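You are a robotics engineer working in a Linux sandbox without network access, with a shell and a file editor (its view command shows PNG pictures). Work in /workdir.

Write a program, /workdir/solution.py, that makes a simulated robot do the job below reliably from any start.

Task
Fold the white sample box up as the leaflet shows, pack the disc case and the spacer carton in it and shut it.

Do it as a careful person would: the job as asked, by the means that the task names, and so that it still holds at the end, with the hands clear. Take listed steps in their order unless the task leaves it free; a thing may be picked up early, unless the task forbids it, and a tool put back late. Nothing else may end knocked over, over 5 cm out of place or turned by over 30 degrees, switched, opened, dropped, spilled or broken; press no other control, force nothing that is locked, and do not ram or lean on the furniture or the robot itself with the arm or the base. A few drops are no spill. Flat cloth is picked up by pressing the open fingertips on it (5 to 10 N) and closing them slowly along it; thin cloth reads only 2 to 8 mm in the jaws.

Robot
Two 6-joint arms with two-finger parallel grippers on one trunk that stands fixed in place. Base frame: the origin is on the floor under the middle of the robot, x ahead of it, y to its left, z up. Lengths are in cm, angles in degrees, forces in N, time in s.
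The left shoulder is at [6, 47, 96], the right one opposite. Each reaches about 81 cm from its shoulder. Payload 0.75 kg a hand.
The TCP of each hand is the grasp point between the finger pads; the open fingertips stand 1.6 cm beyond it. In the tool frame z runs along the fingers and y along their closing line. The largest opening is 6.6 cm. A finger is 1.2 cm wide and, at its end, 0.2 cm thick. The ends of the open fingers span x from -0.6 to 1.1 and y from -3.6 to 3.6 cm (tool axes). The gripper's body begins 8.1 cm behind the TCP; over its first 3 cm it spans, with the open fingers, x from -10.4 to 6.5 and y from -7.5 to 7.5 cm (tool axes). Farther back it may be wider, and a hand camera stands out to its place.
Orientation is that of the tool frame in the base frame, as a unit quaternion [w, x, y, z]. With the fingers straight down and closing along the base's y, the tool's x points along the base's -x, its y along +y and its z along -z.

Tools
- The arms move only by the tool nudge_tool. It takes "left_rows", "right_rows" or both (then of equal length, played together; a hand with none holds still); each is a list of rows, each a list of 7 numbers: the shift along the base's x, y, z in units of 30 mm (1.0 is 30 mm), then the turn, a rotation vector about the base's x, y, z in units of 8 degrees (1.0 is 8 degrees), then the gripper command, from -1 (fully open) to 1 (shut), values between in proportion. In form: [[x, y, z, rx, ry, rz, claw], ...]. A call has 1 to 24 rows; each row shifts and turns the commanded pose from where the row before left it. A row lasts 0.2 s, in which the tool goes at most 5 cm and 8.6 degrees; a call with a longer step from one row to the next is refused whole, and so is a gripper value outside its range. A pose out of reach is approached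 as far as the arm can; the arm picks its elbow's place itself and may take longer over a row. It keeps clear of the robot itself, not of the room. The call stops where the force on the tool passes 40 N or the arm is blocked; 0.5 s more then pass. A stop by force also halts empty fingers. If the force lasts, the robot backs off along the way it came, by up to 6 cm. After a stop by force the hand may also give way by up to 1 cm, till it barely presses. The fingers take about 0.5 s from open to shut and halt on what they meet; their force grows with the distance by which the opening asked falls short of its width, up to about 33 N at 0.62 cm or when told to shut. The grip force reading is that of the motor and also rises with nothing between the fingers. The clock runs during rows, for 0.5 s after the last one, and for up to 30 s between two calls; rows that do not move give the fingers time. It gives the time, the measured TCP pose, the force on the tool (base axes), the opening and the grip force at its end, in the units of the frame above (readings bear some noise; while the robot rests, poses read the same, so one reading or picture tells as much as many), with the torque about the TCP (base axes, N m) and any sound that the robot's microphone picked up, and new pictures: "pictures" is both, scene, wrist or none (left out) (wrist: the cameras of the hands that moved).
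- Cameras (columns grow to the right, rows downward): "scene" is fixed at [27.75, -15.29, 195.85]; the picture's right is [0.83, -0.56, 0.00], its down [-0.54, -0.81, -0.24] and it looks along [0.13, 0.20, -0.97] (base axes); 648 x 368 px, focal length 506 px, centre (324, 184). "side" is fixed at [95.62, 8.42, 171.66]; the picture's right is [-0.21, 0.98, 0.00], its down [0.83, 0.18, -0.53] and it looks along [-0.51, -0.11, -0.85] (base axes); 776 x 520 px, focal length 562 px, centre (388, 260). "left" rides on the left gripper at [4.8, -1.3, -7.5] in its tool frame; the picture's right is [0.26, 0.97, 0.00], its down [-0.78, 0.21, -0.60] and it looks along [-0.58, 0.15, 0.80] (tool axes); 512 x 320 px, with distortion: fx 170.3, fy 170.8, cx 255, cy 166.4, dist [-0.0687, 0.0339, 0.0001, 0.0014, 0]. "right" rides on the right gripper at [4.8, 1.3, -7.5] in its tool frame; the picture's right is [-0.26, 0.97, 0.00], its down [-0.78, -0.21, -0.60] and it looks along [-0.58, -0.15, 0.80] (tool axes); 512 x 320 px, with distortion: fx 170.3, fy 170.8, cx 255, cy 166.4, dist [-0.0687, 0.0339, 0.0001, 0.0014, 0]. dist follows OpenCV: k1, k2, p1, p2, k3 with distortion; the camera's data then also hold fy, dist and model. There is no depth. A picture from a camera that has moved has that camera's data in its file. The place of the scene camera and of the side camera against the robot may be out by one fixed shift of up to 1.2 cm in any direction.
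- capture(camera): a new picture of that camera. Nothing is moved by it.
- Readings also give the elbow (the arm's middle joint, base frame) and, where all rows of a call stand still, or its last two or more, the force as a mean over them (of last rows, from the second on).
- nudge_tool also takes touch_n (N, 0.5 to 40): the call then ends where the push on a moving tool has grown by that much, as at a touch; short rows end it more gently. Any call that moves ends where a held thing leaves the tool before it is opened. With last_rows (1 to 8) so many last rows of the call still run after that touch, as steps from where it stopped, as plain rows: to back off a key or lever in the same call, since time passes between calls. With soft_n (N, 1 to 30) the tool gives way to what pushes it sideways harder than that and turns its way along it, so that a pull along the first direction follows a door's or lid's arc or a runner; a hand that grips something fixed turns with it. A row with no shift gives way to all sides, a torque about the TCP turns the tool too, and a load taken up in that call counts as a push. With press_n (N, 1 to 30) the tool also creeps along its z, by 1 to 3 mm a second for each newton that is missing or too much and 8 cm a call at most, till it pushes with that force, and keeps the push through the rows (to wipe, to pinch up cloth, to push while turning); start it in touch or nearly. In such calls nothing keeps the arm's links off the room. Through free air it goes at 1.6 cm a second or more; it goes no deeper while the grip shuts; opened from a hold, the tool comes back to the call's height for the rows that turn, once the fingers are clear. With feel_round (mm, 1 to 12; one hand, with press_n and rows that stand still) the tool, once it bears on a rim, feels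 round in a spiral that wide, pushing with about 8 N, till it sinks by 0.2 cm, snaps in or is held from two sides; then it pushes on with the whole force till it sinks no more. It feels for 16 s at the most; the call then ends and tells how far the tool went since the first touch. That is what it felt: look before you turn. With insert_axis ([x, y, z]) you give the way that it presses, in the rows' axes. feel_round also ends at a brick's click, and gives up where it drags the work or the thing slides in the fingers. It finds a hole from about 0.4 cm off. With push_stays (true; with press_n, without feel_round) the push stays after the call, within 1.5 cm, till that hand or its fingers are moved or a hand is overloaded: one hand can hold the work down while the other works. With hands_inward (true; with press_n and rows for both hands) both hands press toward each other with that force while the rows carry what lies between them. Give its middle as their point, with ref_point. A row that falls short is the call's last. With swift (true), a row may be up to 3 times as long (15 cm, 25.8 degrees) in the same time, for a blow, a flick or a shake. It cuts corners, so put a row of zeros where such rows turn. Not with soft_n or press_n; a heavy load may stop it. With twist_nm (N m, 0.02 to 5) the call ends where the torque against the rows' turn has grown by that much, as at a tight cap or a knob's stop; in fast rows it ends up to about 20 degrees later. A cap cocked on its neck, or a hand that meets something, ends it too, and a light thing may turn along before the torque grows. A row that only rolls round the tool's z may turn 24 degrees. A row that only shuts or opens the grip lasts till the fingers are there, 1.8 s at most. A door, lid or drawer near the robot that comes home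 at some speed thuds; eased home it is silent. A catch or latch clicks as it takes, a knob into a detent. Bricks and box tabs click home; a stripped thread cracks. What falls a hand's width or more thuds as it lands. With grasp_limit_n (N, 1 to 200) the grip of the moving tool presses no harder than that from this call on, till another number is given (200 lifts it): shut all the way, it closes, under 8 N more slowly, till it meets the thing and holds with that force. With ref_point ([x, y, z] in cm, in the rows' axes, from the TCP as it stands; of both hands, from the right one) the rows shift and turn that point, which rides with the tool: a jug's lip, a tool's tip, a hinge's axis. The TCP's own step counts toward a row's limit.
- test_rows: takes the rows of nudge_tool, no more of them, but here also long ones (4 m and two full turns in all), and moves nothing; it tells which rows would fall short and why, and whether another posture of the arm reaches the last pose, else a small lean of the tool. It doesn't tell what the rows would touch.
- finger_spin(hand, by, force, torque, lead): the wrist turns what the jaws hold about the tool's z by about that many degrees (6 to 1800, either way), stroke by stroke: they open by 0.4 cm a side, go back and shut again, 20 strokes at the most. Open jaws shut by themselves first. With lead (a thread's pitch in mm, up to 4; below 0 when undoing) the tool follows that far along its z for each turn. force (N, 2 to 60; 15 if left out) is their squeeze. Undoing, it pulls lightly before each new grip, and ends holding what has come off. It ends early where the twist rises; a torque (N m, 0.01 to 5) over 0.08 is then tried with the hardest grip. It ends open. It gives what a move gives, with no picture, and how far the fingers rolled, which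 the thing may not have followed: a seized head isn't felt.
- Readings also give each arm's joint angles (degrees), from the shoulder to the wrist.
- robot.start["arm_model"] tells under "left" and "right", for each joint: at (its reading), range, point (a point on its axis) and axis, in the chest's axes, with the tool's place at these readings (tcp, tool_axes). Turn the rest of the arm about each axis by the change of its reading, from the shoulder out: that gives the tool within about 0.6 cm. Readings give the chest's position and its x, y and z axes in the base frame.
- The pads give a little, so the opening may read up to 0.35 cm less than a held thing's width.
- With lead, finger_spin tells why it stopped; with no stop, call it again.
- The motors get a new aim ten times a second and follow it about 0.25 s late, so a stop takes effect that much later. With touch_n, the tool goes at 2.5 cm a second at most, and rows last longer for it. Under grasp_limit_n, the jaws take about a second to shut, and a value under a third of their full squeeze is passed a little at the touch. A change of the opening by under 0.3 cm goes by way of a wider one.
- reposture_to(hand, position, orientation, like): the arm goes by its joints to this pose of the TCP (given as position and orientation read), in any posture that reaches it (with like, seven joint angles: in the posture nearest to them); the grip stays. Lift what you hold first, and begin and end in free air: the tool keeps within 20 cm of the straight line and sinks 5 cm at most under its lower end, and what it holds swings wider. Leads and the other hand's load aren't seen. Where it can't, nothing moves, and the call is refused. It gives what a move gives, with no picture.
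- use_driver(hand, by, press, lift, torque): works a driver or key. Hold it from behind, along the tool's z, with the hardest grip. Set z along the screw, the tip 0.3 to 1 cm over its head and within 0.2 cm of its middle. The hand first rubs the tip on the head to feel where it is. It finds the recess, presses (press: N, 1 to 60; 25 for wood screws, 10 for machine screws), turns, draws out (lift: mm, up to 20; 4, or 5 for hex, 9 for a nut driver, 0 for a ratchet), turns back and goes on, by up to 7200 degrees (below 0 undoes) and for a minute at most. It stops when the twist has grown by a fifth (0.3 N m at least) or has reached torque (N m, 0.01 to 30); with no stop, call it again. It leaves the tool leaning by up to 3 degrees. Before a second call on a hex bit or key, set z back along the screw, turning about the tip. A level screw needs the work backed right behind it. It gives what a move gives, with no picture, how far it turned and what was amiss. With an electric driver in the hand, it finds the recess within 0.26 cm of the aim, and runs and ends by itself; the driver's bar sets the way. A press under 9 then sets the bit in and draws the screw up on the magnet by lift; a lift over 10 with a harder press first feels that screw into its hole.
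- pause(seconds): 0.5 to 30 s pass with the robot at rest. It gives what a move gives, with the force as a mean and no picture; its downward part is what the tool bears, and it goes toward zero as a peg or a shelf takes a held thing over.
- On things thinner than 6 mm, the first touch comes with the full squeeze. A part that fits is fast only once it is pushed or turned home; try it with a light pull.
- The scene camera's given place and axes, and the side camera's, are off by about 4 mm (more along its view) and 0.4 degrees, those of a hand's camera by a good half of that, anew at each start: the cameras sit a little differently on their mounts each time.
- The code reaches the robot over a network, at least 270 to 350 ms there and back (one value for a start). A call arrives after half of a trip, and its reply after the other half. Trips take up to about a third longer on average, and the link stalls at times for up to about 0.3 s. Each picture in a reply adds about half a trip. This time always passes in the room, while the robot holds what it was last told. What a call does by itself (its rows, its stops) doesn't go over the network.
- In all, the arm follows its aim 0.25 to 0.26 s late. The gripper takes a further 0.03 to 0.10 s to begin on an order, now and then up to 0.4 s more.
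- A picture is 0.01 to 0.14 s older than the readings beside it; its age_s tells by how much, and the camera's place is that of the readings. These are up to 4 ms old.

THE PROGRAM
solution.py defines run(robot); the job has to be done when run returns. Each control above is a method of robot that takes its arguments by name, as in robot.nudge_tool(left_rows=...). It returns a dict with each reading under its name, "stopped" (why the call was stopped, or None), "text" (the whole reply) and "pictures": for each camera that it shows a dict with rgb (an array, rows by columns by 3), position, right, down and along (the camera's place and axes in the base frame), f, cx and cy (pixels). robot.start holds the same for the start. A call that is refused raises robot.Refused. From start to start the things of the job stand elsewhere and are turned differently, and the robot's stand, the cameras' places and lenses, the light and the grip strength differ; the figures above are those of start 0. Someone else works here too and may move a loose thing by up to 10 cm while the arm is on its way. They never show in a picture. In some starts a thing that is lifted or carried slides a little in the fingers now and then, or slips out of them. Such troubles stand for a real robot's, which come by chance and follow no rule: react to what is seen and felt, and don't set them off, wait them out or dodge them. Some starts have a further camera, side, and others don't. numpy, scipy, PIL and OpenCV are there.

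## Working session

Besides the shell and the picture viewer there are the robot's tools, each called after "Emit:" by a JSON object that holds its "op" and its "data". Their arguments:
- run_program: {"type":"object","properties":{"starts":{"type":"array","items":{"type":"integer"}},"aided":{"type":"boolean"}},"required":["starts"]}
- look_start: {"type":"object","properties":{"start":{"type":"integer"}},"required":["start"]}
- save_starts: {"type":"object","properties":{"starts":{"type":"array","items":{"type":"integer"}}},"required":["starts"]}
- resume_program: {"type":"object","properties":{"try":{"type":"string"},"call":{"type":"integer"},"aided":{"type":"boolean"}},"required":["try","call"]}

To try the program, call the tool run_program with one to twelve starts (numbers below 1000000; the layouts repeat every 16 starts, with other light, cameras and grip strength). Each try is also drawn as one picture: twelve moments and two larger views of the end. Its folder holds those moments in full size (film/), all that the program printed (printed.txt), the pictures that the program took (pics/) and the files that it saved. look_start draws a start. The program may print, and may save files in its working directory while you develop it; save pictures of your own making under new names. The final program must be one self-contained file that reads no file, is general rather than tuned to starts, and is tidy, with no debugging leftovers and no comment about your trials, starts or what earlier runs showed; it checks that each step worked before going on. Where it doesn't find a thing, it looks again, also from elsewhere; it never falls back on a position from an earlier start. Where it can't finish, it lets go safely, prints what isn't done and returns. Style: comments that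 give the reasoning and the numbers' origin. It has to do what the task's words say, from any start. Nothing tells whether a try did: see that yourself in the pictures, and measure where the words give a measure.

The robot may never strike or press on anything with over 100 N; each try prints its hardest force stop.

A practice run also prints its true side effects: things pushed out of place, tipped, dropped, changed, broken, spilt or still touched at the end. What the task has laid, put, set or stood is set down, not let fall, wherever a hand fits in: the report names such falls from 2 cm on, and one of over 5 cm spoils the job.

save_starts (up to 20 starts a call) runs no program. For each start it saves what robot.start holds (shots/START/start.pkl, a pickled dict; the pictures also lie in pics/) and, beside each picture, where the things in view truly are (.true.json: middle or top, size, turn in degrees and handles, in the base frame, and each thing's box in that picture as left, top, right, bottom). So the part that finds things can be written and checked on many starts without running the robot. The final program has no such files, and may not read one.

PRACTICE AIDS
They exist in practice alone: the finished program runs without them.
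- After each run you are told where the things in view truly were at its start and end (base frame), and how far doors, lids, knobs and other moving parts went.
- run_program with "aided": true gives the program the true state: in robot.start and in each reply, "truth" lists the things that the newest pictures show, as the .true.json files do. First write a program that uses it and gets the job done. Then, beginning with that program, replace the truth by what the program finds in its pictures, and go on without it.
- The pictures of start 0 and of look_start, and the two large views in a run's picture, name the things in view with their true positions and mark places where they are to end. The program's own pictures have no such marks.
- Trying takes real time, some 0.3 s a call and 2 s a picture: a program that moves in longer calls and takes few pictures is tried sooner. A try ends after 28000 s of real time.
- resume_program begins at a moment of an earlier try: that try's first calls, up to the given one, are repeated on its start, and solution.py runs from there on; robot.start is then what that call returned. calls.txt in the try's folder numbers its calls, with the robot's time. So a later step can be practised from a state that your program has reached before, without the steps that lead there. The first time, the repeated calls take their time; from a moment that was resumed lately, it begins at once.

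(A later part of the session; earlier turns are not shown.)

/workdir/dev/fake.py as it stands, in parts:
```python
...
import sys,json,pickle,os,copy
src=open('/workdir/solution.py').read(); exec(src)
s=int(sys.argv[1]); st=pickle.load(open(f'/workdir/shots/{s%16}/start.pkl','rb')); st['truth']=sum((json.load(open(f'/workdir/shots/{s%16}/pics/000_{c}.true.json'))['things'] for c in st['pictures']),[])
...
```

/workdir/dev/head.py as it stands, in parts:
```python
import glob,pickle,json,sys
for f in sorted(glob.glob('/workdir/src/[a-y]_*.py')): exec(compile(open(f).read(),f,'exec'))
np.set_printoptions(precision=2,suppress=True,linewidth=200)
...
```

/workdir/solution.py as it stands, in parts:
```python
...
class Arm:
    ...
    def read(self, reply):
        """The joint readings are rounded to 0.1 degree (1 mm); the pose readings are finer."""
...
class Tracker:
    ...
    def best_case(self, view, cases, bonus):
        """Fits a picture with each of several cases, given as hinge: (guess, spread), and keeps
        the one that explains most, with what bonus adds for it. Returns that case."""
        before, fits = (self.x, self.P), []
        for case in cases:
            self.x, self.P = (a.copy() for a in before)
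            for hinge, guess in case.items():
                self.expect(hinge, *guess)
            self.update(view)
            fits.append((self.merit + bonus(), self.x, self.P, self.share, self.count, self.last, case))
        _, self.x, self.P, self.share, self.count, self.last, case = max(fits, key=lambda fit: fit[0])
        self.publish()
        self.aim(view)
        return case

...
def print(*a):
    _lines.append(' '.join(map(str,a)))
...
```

View /workdir/runs/098_start187/film.png

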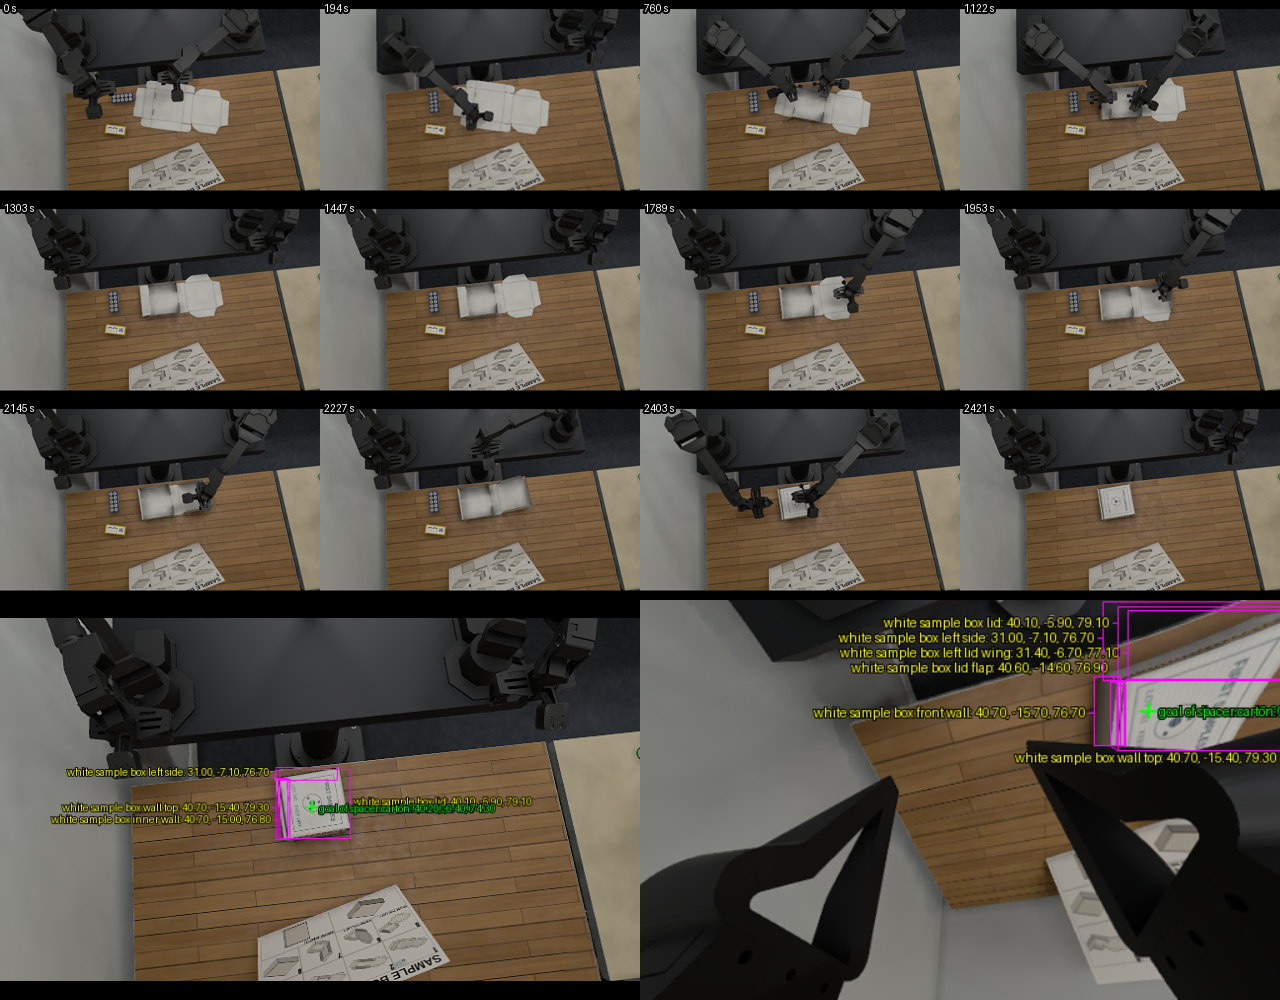

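```bash
cd /workdir; cat > dev/final.py <<'EOF'
"""src/*.py without the development hooks -> solution.py (or the given file)"""
import glob, re, sys, ast
text = "".join(open(f).read() for f in sorted(glob.glob('/workdir/src/[a-y]_*.py')))
text = re.sub(r'(?m)^ *self\.note\(.*\n', '', text)
text = re.sub(r'(?m)^ *self\.(found|lack|score|last|leaflet) = .*\n', '', text)
text = text.replace(' self.last,', '')
tree = ast.parse(text)
open(sys.argv[1] if len(sys.argv) > 1 else '/workdir/solution.py', 'w').write(text)
# unused names
names = [n.id for n in ast.walk(tree) if isinstance(n, ast.Name) and isinstance(n.ctx, ast.Load)]
attrs = [n.attr for n in ast.walk(tree) if isinstance(n, ast.Attribute) and isinstance(n.ctx, ast.Load)]
used = set(names) | set(attrs)
for n in tree.body:
    if isinstance(n, (ast.Import, ast.ImportFrom)):
        for a in n.names:
            if (a.asname or a.name) not in used: print('unused import', a.name)
    if isinstance(n, ast.Assign):
        for t in ast.walk(n):
            if isinstance(t, ast.Name) and isinstance(t.ctx, ast.Store) and t.id not in used: print('unused constant', t.id)
for n in ast.walk(tree):
    if isinstance(n, (ast.FunctionDef, ast.ClassDef)) and n.name not in used and not n.name.startswith('__') and n.name != 'run': print('unused def', n.name)
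    if isinstance(n, ast.Attribute) and isinstance(n.ctx, ast.Store) and n.attr not in attrs: print('unused attribute', n.attr, n.lineno)
    if isinstance(n, ast.FunctionDef):
        loads = {m.id for m in ast.walk(n) if isinstance(m, ast.Name) and isinstance(m.ctx, ast.Load)}
        stores = {m.id for m in ast.walk(n) if isinstance(m, ast.Name) and isinstance(m.ctx, ast.Store)} | {a.arg for a in n.args.args} | {h.name for h in ast.walk(n) if isinstance(h, ast.ExceptHandler) and h.name}
        for s in stores - loads - {'_', 'self'}: print('unused local', n.name, s, n.lineno)
print(len(text.splitlines()), 'lines; longest', max(map(len, text.splitlines())))
EOF
python3 dev/final.py /tmp/final.py; sed -n 1,560p /tmp/final.py
```

```text
unused local make_marks parent 302
unused local front_roll z 1181
unused local place share 2320
unused local work stop 2516
2546 lines; longest 152
"""Folds the white sample box, packs the disc case and the spacer carton, and shuts the lid.

Units are cm, N and degrees, except for joint angles and filter states (radians).
"""
import re
from collections import Counter
from contextlib import suppress

import cv2
import numpy as np
from scipy.ndimage import binary_dilation, binary_erosion, gaussian_filter1d, map_coordinates, maximum_filter1d
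from scipy.spatial.distance import cdist
from scipy.spatial.transform import Rotation

EX, EY, EZ = np.eye(3)
HANDS = ("left", "right")


class Failed(Exception):
    """A step that could not be done; its text is printed at the end."""


class Stopped(Failed):
    """The robot ended a move by itself."""


def vec(*values):
    return np.array(values, float)


def unit(v):
    v = np.asarray(v, float)
    return v / np.linalg.norm(v)


def turn(rotvec):
    """Rotation matrix of a rotation vector in radians."""
    return cv2.Rodrigues(np.asarray(rotvec, float))[0]


def rot(axis, degrees):
    return turn(unit(axis) * np.radians(degrees))


def rotvec(matrix):
    return Rotation.from_matrix(matrix).as_rotvec()


def cross(a, b):
    """Like np.cross for arrays of 3-vectors, but several times faster on small ones."""
    return a[..., [1, 2, 0]] * b[..., [2, 0, 1]] - a[..., [2, 0, 1]] * b[..., [1, 2, 0]]


def frame(z, y):
    """Tool axes with the fingers along z and their closing line as near to y as may be."""
    z = unit(z)
    y = unit(np.asarray(y, float) - z * np.dot(y, z))
    return np.array([cross(y, z), y, z]).T


def wrap(degrees):
    return (degrees + 180) % 360 - 180


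# ---------------------------------------------------------------- the arms

JOINTS = [0, 1, 3, 4, 5, 6]     # the third of the seven readings belongs to no joint
TIP = vec(0.37, 0, 1.6)         # midway between the fingertips, from the TCP; x as the pictures show it
OPEN = 6.6
# Joint stiffness in N cm per radian, measured as motor torque over (aim - reading).
STIFFNESS = vec(8600, 26500, 22700, 2000, 10000, 1000)


# The gripper as balls: centre (tool axes, from the point between the fingertips) and radius.
BODY = np.array([(0, 4.9, -12, 2.8), (0, -4.9, -12, 2.8), (0, 0, -12.5, 3.2), (-8.3, 0, -12.9, 3.2),
                 (-4, 0, -14, 3), (4.4, 0, -9.8, 2.3), (0, 0, -17, 3.5), (0, 0, -22, 4)])
FINGERS = np.array([(0, s * 0.6 * r, z, r) for s in (1, -1) for z, r in ((-0.7, 0.6), (-3, 1.2), (-6.5, 1.9))])
RADII = np.r_[FINGERS[:, 3], BODY[:, 3], [3.8] * 6, 4.5]      # the last seven: forearm and elbow
IS_BODY = slice(len(FINGERS), len(FINGERS) + len(BODY))
DOWN = frame(-EZ, EY)


def hand_balls(p, R, gap):
    """Centres of the balls of fingers and gripper, for one pose or an array of them."""
    apart = np.r_[np.sign(FINGERS[:, 1]), np.zeros(len(BODY))][:, None] * EY / 2
    local = np.vstack([FINGERS, BODY])[:, :3] + apart * np.asarray(gap)[..., None, None]
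    return p[..., None, :] + local @ np.swapaxes(R, -1, -2)


def arm_balls(hand, elbow):
    wrist = hand[..., -1:, :]
    return np.concatenate([hand, wrist + (elbow[..., None, :] - wrist) * np.arange(1, 8)[:, None] / 7], -2)


class Arm:
    """Kinematics of one arm, and the aim that its motors were last given.

    A pose is that of the point midway between the fingertips. With all readings at zero the arm
    points straight up, and its joints turn about z, y, y, z, y, z.
    """

    def __init__(self, name, start):
        model = start["arm_model"][name]
        home, axes, points = (np.array(model[k], float)[JOINTS] for k in ("at", "axis", "point"))
        self.name = name
        self.sense = np.sign(axes[0, 2])            # the left arm is the mirror image of the right
        self.shoulder = points[1] + start["chest position"]
        self.upper = (points[2] - points[1]) @ rot(EZ, self.sense * home[0]) @ rot(EY, home[1]) * [1, 0, 1]
        self.forearm = np.linalg.norm(points[4] - points[2])
        self.hand = TIP + EZ * np.linalg.norm(model["tcp"] - points[4])
        self.limits = np.radians(model["range"])[JOINTS]
        self.error = np.zeros(6)     # true joint angles minus read ones, as the cameras tell
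        self.trim = np.zeros((2, 6))  # what the feed-forward has missed, going down and going up
        self.heading = np.zeros(6)   # per joint, -1..1: the side on which friction is being met
        self.came = np.zeros(6)      # the heading with which the last move ended
        self.opening = OPEN          # as asked
        self.held = np.zeros((0, 3))  # points on what it carries, in the tool's axes
        self.read(start)
        self.knows = "nothing"       # of the aim that the motors have: "aim", "roughly" or "nothing"
        self.stay()

    def stay(self):
        """Makes the arm's present readings its goal."""
        self.goal, self.heading = self.q.copy(), np.zeros(6)
        self.load, self.twist = np.zeros((2, 3))    # force and torque that the hand is asked to exert
        self.aim = self.aim_for(self.goal, self.load)

    def links(self, q):
        """Pose, and the direction of and a point on each joint's axis, for one posture or many."""
        up = self.sense * EZ
        R, p = np.eye(3), self.shoulder
        axes, points = np.empty((2, *q.shape, 3))
        for i, (axis, link) in enumerate(((up, 0 * EZ), (EY, self.upper), (EY, EZ * self.forearm), (up, 0 * EZ),
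                                          (EY, 0 * EZ), (up, self.hand))):
            axes[..., i, :], points[..., i, :] = R @ axis, p
            K, angle = cross(np.eye(3), axis), q[..., i, None, None]
            R = R @ (np.eye(3) + np.sin(angle) * K + (1 - np.cos(angle)) * (K @ K))
            p = p + R @ link
        return p, R, axes, points

    def fk(self, q):
        p, R, axes, points = self.links(q)
        return p, R, np.vstack([cross(axes, p - points).T, axes.T])

    def ik(self, p, R):
        """Joint angles for one pose or an array of them, elbow up and wrist pitched forward.

        Also the elbow's place, and by how much the arm could reach farther (below 0: too far).
        """
        x, y, z = np.moveaxis(p - R @ self.hand - self.shoulder, -1, 0)
        out, upper, slant = np.hypot(x, y), np.linalg.norm(self.upper), np.arctan2(self.upper[0], self.upper[2])
        cosine = np.clip((out ** 2 + z ** 2 - upper ** 2 - self.forearm ** 2) / (2 * upper * self.forearm), -1, 1)
        waist, bend = np.arctan2(y, x), np.arccos(cosine)
        lift = np.arctan2(out, z) - np.arctan2(self.forearm * np.sin(bend), upper + self.forearm * cosine)

        def heading(pitch):
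            return np.stack([np.cos(waist) * np.sin(pitch), np.sin(waist) * np.sin(pitch), np.cos(pitch)], -1)

        ahead, under = heading(lift + bend), heading(lift + bend + np.pi / 2)
        M = np.stack([under, cross(ahead, under), ahead], -2) @ R
        roll, spin = np.arctan2(M[..., 1, 2], M[..., 0, 2]), np.arctan2(M[..., 2, 1], -M[..., 2, 0])
        q = np.stack([waist * self.sense, lift - slant, bend + slant, roll * self.sense,
                      np.arccos(np.clip(M[..., 2, 2], -1, 1)), spin * self.sense], -1)
        return q, self.shoulder + upper * heading(lift), upper + self.forearm - np.hypot(out, z)

    def read(self, reply):
        """The joint readings are rounded to 0.1 degree (1 mm); the pose readings are finer."""
        w, x, y, z = reply[self.name + "_orientation"]
        R = Rotation.from_quat([x, y, z, w]).as_matrix()
        p = np.array(reply[self.name + "_position"]) + R @ TIP
        q = np.radians(reply[self.name + "_joint angles"])[JOINTS]
        p1, R1, J = self.fk(q)
        weight = vec(1, 1, 1, 10, 10, 10)
        J = J * weight[:, None]
        self.q = q + np.linalg.solve(J.T @ J + np.eye(6), J.T @ (np.r_[p - p1, rotvec(R @ R1.T)] * weight))
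        self.gap = reply[self.name + "_opening"]
        self.force, self.torque = np.array(reply[self.name + "_force"]), 100 * np.array(reply[self.name + "_moment"])

    def grips(self):
        return self.gap > self.opening + 0.3

    def pose(self):
        """Where the fingertips truly are, as far as is known."""
        return self.fk(self.q + self.error)[:2]

    def target(self):
        return self.fk(self.goal + self.error)[:2]

    def balls(self, q):
        p, R, _, points = self.links(q + self.error)
        return arm_balls(hand_balls(p, R, self.gap), points[..., 2, :])

    def slack(self, q):
        """Sag and friction of each joint, as the angle by which the aim has to lead.

        Fitted to free moves; the shoulder's share grows with the lever of the hand's weight.
        """
        p, R, axes, points = self.links(q)
        lever = cross(axes[1], p - 13.6 * R[:, 2] - points[1])[2] / 50
        sag = vec(0, 0.47 + 1.73 * lever, -0.35, 0, 0, 0)
        friction = vec(0.12, 0.17 + 0.76 * abs(lever), 0.5, 0.25, 0.3, 0.25)
        return np.radians(sag), np.radians(friction)

    @staticmethod
    def sides(heading):
        return np.array([1 - heading, 1 + heading]) / 2

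    def aim_for(self, q, load):
        sag, friction = self.slack(q)
        push = self.fk(q)[2].T @ np.r_[load, self.twist] / STIFFNESS
        return self.fk(q + sag + friction * self.heading + push + (self.trim * self.sides(self.heading)).sum(0))[:2]

    def learn(self):
        """After a move in free air: adjusts the feed-forward by what the arm has missed."""
        miss = self.goal - self.q
        self.trim = np.clip(self.trim + 0.7 * miss * self.sides(self.came) * np.abs(self.came), -0.02, 0.02)

    def lead_to(self, q, opening, load):
        """The aim (place, axes, opening) that brings the arm to rest at the readings q."""
        self.heading = np.clip(self.heading + (q - self.goal) / np.radians(0.08), -1, 1)
        self.goal, self.opening, self.load = q, opening, load
        return (*self.aim_for(q, load), opening)

    def lead_to_rest(self):
        """A joint whose aim stays at the edge of its friction creeps on by 1 mm a second. So
        the aim waits one row for the arm to arrive and then returns to the middle."""
        wait = self.lead_to(self.goal, self.opening, self.load)
        self.came, self.heading = self.heading, np.zeros(6)
        return [wait, self.lead_to(self.goal, self.opening, self.load)]


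def rows_between(before, aim):
    """The rows (mostly one) that lead from one aim to the next."""
    (p0, R0), (p1, R1, opening) = before[:2], aim
    shift = (p1 - R1 @ TIP) - (p0 - R0 @ TIP)
    spin = np.degrees(rotvec(R1 @ R0.T))
    n = int(max(np.linalg.norm(shift) / 4.9, np.linalg.norm(spin) / 8.5)) + 1
    claw = float(np.clip(1 - 2 * opening / OPEN, -1, 1))
    return [[*map(float, shift / 3 / n), *map(float, spin / 8 / n), claw]] * n

# ---------------------------------------------------------------- the box

CARD = 0.3      # thickness of the board; every hinge lies in its middle
TABLE = 74.0


def make_panels():
    """The blank lying flat: name -> (parent, point on the hinge, outward direction, outline).

    The box frame has its origin on the table under the floor's middle, y toward the lid and x
    toward the right side. The sizes were measured in close pictures of the blank.
    """
    def both(half):
        return half + [(-x, y) for x, y in half[::-1]]

    panels = {
        "floor": (None, (0, 0), (0, 0), both([(9.15, -9.15), (9.15, 9.15)])),
        "front": ("floor", (0, -9.15), (0, -1), both([(9.25, -14.24), (9.25, -9.15)])),
        "top": ("front", (0, -14.24), (0, -1), both([(8.89, -14.93), (8.89, -14.24)])),
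        "inner": ("top", (0, -14.93), (0, -1), both([(3.2, -19.87), (3.2, -20.16), (6.85, -20.16), (6.85, -19.87),
                                                     (8.61, -19.87), (8.89, -14.93)])),
        "back": ("floor", (0, 9.15), (0, 1), both([(9.2, 9.15), (9.2, 14.27)])),
        "lid": ("back", (0, 14.27), (0, 1), both([(8.68, 14.27), (8.68, 31.52)])),
        "tuck": ("lid", (0, 31.52), (0, 1), both([(8.24, 31.52), (7.05, 35.83)])),
    }
    for name, s in (("right", 1), ("left", -1)):
        def mirrored(outline, t=1):
            return [(s * x, t * y) for x, y in outline][::s * t]

        panels[name + " side"] = ("floor", (s * 9.15, 0), (s, 0),
                                  mirrored([(9.15, -8.8), (14.26, -8.8), (14.26, 8.8), (9.15, 8.8)]))
        for end, t, tip in (("front", -1, 14.83), ("back", 1, 14.67)):
            panels[f"{name} {end} ear"] = (name + " side", (s * 11.7, t * 8.8), (0, t), mirrored(
                [(9.5, 8.8), (14.07, 8.8), (14.07, tip - 2), (13.07, tip), (9.5, tip)], t))
        panels[name + " wing"] = ("lid", (s * 8.68, 23), (s, 0), mirrored(
            [(8.68, 14.8), (9.94, 15.22), (11.12, 16.33), (12.07, 17.75), (13.0, 19.59), (13.0, 29.21), (8.68, 30.93)]))
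    return {name: (parent, vec(*hinge, CARD / 2), vec(*out, 0), np.array(outline, float))
            for name, (parent, hinge, out, outline) in panels.items()}


PANELS = make_panels()
NAMES = list(PANELS)
HINGES = NAMES[1:]


def fold(angles):
    """For each panel, the rotation and shift from flat coordinates to the box frame."""
    placed = {"floor": (np.eye(3), np.zeros(3))}
    for name in HINGES:
        parent, hinge, out, _ = PANELS[name]
        R0, t0 = placed[parent]
        R = R0 @ rot(cross(out, EZ), angles.get(name, 0))
        placed[name] = R, R0 @ hinge + t0 - R @ hinge
    return placed


def chain(name):
    """The hinges between a panel and the floor."""
    return [] if name == "floor" else [name] + chain(PANELS[name][0])


def make_marks(spacing=0.45):
    """Points along what a picture shows of the box: cut edges, folds, and dark lines on the inner
    face. Each has its panel, its hinge (0: none), its sort, its place on the flat blank and its
    normal. A hinge shows as a line while it lies flat and as a fold when it is bent."""
    lines = []
    for name, (parent, _, _, outline) in PANELS.items():
        joints = [(n, *PANELS[n][1:3]) for n in HINGES if n == name or PANELS[n][0] == name]
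        for a, b in zip(outline, np.roll(outline, -1, 0)):
            hinges = [n for n, at, way in joints if max(abs((e - at[:2]) @ way[:2]) for e in (a, b)) < 0.02]
            if not hinges:
                lines.append((name, "floor", CUT, a, b))
            else:
                sorts = [FOLD] + [LINE] * (hinges[0] == name and name not in ("top", "inner"))
                lines += [(name, hinges[0], sort, a + 0.05 * (b - a), b + 0.05 * (a - b)) for sort in sorts]
    lines += [("floor", "floor", LINE, vec(s * 3.4, -8.5), vec(s * 6.7, -8.5)) for s in (1, -1)]     # the slots
    rows = []
    for name, hinge, sort, a, b in lines:
        length = np.linalg.norm(b - a)
        n, normal = int(length / spacing / (2 if hinge in HINGES else 1)) * (length > 1.2), (b - a)[::-1] * [1, -1] / length
        rows += [(NAMES.index(name), NAMES.index(hinge), sort, *(a + (b - a) * (k + 0.5) / n + 0.1 * (sort == FOLD) * normal),
                  CARD / 2, *normal, 0) for k in range(n)]
    rows = np.array(rows)
    return *rows[:, :3].astype(int).T, rows[:, 3:6], rows[:, 6:]


CUT, FOLD, LINE = range(3)
MARK_PANEL, MARK_HINGE, MARK_SORT, MARK_POINT, MARK_NORMAL = make_marks()


def marks(placed):
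    """Where the marks are when the panels are so placed, and the axes of each mark's panel."""
    R, t = (np.array([placed[name][i] for name in NAMES])[MARK_PANEL] for i in (0, 1))
    return np.einsum("nij,nj->ni", R, MARK_POINT) + t, R


def standing(angles):
    """Points on the edges that stand clear of the table and all over the lid, in the box frame."""
    placed = fold(angles)
    R, t = placed["lid"]
    points = np.vstack([marks(placed)[0], np.mgrid[-7:8:2, 16:31:2, 0:1].reshape(3, -1).T @ R.T + t])
    return points[points[:, 2] > 1]


def inside(outline, xy):
    """Which of the points lie in the polygon."""
    a, b = outline, np.roll(outline, -1, 0)
    x, y = xy[:, :1], xy[:, 1:2]
    spans = (a[:, 1] > y) != (b[:, 1] > y)
    at = a[:, 0] + (y - a[:, 1]) * (b[:, 0] - a[:, 0]) / (b[:, 1] - a[:, 1] + 1e-12)
    return (spans & (x < at)).sum(1) % 2 == 1


def first_hit(placed, eye, points):
    """For rays from eye through points: the nearest panel met (-1: none) and how far along."""
    hit, reach = np.full(len(points), -1), np.full(len(points), np.inf)
    for index, name in enumerate(NAMES):
        R, t = placed[name]
        e, d = (eye - t) @ R, (points - eye) @ R
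        outline = PANELS[name][3]
        for face in (0, CARD):
            s = (face - e[2]) / (d[:, 2] + 1e-12)
            xy = e[:2] + s[:, None] * d[:, :2]
            near = np.flatnonzero((s > 0) & (s < reach) & (xy > outline.min(0)).all(1) & (xy < outline.max(0)).all(1))
            near = near[inside(outline, xy[near])]
            hit[near], reach[near] = index, s[near]
    return hit, reach


# ---------------------------------------------------------------- seeing

class View:
    """One picture with its camera's data; R and p are the camera's axes and place."""

    def __init__(self, name, picture):
        self.name = name
        self.rgb = np.asarray(picture["rgb"], np.float32)
        self.given = np.array([picture[k] for k in ("right", "down", "along")], float).T, vec(*picture["position"])
        self.R, self.p = self.given
        self.focal = vec(picture["f"], picture.get("fy", picture["f"]))
        self.centre = vec(picture["cx"], picture["cy"])
        self.dist = picture.get("dist", np.zeros(5))
        # Blue sets white board off best against brown wood. The robot is nearly black.
        blue = cv2.GaussianBlur(self.rgb[..., 2], (0, 0), 0.7)
        self.white = np.percentile(blue, 95)
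        self.blue = blue
        smooth = cv2.GaussianBlur(self.rgb, (0, 0), 1)
        dark = smooth.max(2) + 1.5 * (smooth[..., 0] - smooth[..., 2]).clip(0) < 0.36 * self.white
        flutes = np.ones((7, 7) if name in HANDS else (1, 1))     # in close pictures the board's cut edges have black holes
        self.dark = cv2.dilate(cv2.morphologyEx(dark.astype(np.uint8), cv2.MORPH_OPEN, flutes), np.ones((5, 5)))
        if name not in HANDS:       # the platform's top may shine
            corners = self.pixels(np.mgrid[0:20:2j, -55:55:2j, 85:91:2j].reshape(3, -1).T)
            cv2.fillConvexPoly(self.dark, cv2.convexHull(corners.astype(np.int32)), 1)

    def pixels(self, points):
        local = (points - self.p) @ self.R
        x, y = (np.clip(local[..., i] / np.maximum(local[..., 2], 0.1), -3, 3) for i in (0, 1))
        k1, k2, p1, p2, k3 = self.dist
        r2 = x * x + y * y
        s = 1 + r2 * (k1 + r2 * (k2 + r2 * k3))
        bent = x * s + 2 * p1 * x * y + p2 * (r2 + 2 * x * x), y * s + p1 * (r2 + 2 * y * y) + 2 * p2 * x * y
        return np.stack(bent, -1) * self.focal + self.centre

    def shows(self, uv, margin=3):
        return (uv > margin).all(-1) & (uv < vec(*self.rgb.shape[1::-1]) - 1 - margin).all(-1)

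    def sample(self, image, uv, order=1):
        return map_coordinates(image, [uv[..., 1], uv[..., 0]], order=order, mode="nearest")


def make_finger_outline():
    """Points on the open fingers' outline near their tips, as the hand's camera sees it: place
    (from the point between the tips), direction of the edge, and a point inside that finger."""
    rows = []
    for s in (1, -1):
        for start, way in (((0.48, 3.54, 0), (0.44, 0.78, -2)), ((0.48, 3.3, 0), (-0.8, 0, 0)),
                           ((-0.48, 3.3, 0), (-0.87, 0.22, -2.5))):
            start, way = vec(*start) * [1, s, 1], vec(*way) * [1, s, 1]
            rows += [(start + k * way, unit(way), vec(0, 3.7 * s, -1)) for k in np.linspace(0.2, 1, 7)]
    return np.array(rows).transpose(1, 0, 2)


FINGER_OUTLINE = make_finger_outline()
# A finger with its root and a margin: half its width and its thickness at distances from its tip.
FINGER_HULL = np.array([(s * x, y, z) for x, thick, z in ((0.8, 0.6, 0.3), (2, 4, -4.5), (3, 6, -7), (3, 6, -8.5))
                        for s in (1, -1) for y in (-0.3, thick)])


class Tracker:
    """A Kalman filter over the box, its hinges, the arms' joint errors and the cameras' mounts.

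    It is fed with the distances between the edges of the modelled box and those in a picture.
    """

    STEP = 0.5      # px between the samples across an edge

    def __init__(self, arms):
        self.arms = arms
        degree = np.radians(1)
        self.play = vec(0.15, 0.15, 0.2, 0.5, 0.5, 0.6) * degree
        spreads = {"box": vec(1, 1, 0.3, 3 * degree), "hinges": np.full(len(HINGES), 0.2 * degree)}
        for hand in HANDS:
            spreads[hand + " zero"] = vec(1.5, 1, 1.5, 3.5, 3, 3) * degree
            spreads[hand + " play"] = self.play
            spreads[hand] = np.r_[[0.25] * 3, [0.2 * degree] * 3]
        for camera in ("scene", "side"):
            spreads[camera] = np.r_[[0.7] * 3, [0.3 * degree] * 3]
        ends = np.cumsum([len(s) for s in spreads.values()])
        self.at = {name: slice(end - len(s), end) for (name, s), end in zip(spreads.items(), ends)}
        self.P = np.diag(np.concatenate(list(spreads.values())) ** 2)
        self.x = np.zeros(len(self.P))
        self.x[2] = TABLE
        self.seen_at = {hand: arms[hand].q.copy() for hand in HANDS}
        self.rng = np.random.default_rng(0)
        self.share = 0.0        # of the marks that the last fit expected, the part that it found
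        self.count = 0          # their number
        self.merit = 0.0        # that number less half of those expected

    # -- what is believed

    def box(self):
        """Axes and origin of the box frame."""
        return turn(EZ * self.x[3]), self.x[:3].copy()

    def angles(self):
        return dict(zip(HINGES, np.degrees(self.x[self.at["hinges"]])))

    def index(self, hinge):
        return self.at["hinges"].start + HINGES.index(hinge)

    def placed(self, angles=None):
        """For each panel, the rotation and shift from flat coordinates to the base frame."""
        B, c = self.box()
        return {name: (B @ R, B @ t + c) for name, (R, t) in fold({**self.angles(), **(angles or {})}).items()}

    def expect(self, hinge, angle, spread):
        i = self.index(hinge)
        self.P[i, :] = self.P[:, i] = 0
        self.x[i], self.P[i, i] = np.radians(angle), np.radians(spread) ** 2

    def put(self, B, c):
        self.x[:2], self.x[3] = c[:2], np.arctan2(B[1, 0], B[0, 0])

    def disturb(self, shift, spin):
        """The box may have slid by about this much."""
        self.P[[0, 1, 3], [0, 1, 3]] += vec(shift, shift, np.radians(spin)) ** 2

    def age(self, hand, least=0.0):
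        """The play in the joints is taken up anew as an arm moves or is loaded."""
        q, part = self.arms[hand].q, self.at[hand + " play"]
        keep = np.exp(-np.degrees(np.linalg.norm(q - self.seen_at[hand])) / 60 - least)
        self.seen_at[hand] = q.copy()
        self.x[part] *= keep
        self.P[part, :] *= keep
        self.P[:, part] *= keep
        self.P[part, part] += np.diag(self.play ** 2 * (1 - keep ** 2))
        self.publish()

    def publish(self):
        for hand in HANDS:
            self.arms[hand].error = self.x[self.at[hand + " zero"]] + self.x[self.at[hand + " play"]]

    # -- measuring

    def aim(self, view):
        """Puts the view's camera where it is believed to be.

        Returns the twists (turn, shift at the origin) by which each state moves the camera.
        """
        twists = np.zeros((len(self.x), 6))
        R, p = view.given
        if view.name in HANDS:
            arm = self.arms[view.name]
            p0, R0 = arm.links(arm.q)[:2]
            p1, R1, axes, points = arm.links(arm.q + arm.error)
            R, p = R1 @ R0.T @ R, p1 + R1 @ R0.T @ (p - p0)
            for part in (" zero", " play"):
                twists[self.at[view.name + part]] = np.hstack([axes, cross(points, axes)])
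        mount = self.x[self.at[view.name]]
        view.R, view.p = R @ turn(mount[3:]), p + R @ mount[:3]
        twists[self.at[view.name]] = np.block([[np.zeros((3, 3)), R.T], [R.T, cross(view.p, R.T)]])
        return twists

    def hide(self, view):
        """Marks where the robot is in the way. The floor beyond the table may be as dark as the
        robot, and seen from above the robot may shine."""
        self.aim(view)
        near = np.zeros_like(view.dark)
        for hand, arm in self.arms.items():
            if hand == view.name:
                p, R = arm.pose()
                for s in (1, -1):
                    hull = view.pixels((FINGER_HULL + arm.gap / 2 * EY) * [1, s, 1] @ R.T + p)
                    cv2.fillConvexPoly(near, cv2.convexHull(hull.astype(np.int32)), 1)
                continue
            balls = arm.balls(arm.q)
            for uv, depth, radius in zip(view.pixels(balls), (balls - view.p) @ view.R[:, 2], RADII):
                if depth > radius:
                    cv2.circle(near, tuple(uv.astype(int).tolist()), int(view.focal[0] * (radius + 2 * (view.name in HANDS)) / depth), 1, -1)
        view.dark = view.dark & near if view.name in HANDS else view.dark | near

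    def outline(self, view, placed):
        """The visible marks: place, pixel, normal in the picture, panel, px per cm across them,
        and their kind (0: white against brown, 1: against another panel, 2: a dark line)."""
        X, R = marks(placed)
        out, up = np.einsum("nij,nj->ni", R, MARK_NORMAL), R[:, :, 2]
        distance, facing = np.linalg.norm(X - view.p, axis=1), ((view.p - X) * up).sum(1)
        # The cut faces are brown, so the white ends at the rim of the face turned to the camera.
        # Of a flap that is seen edge on, the inner rim shows against the blank behind it.
        edge_on = np.abs(facing) < 0.1 * distance
        rim = up * (CARD / 2 * np.where(edge_on, 1, np.sign(facing)))[:, None]
        usable = ~edge_on | (MARK_SORT == CUT) & (((view.p - X) * out).sum(1) > 0.5 * distance) & (view.name in HANDS)
        X, along, out = X + rim, cross(up, out), np.where(edge_on[:, None], -up, out)
        uv = view.pixels(X)
        tangent = view.pixels(X + 0.05 * along) - uv
        normal = tangent[:, ::-1] * [1, -1] / (np.linalg.norm(tangent, axis=1)[:, None] + 1e-9)
        scale = ((view.pixels(X + 0.05 * out) - uv) * normal).sum(1) / 0.05
        normal, scale = normal * np.sign(scale)[:, None], np.abs(scale)
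        bent = np.r_[0, np.abs(self.x[self.at["hinges"]])][MARK_HINGE]
        shown = np.choose(MARK_SORT, (True, bent > 0.4, (bent < 0.1) & (facing > 0) & (scale > 3.5)))
```

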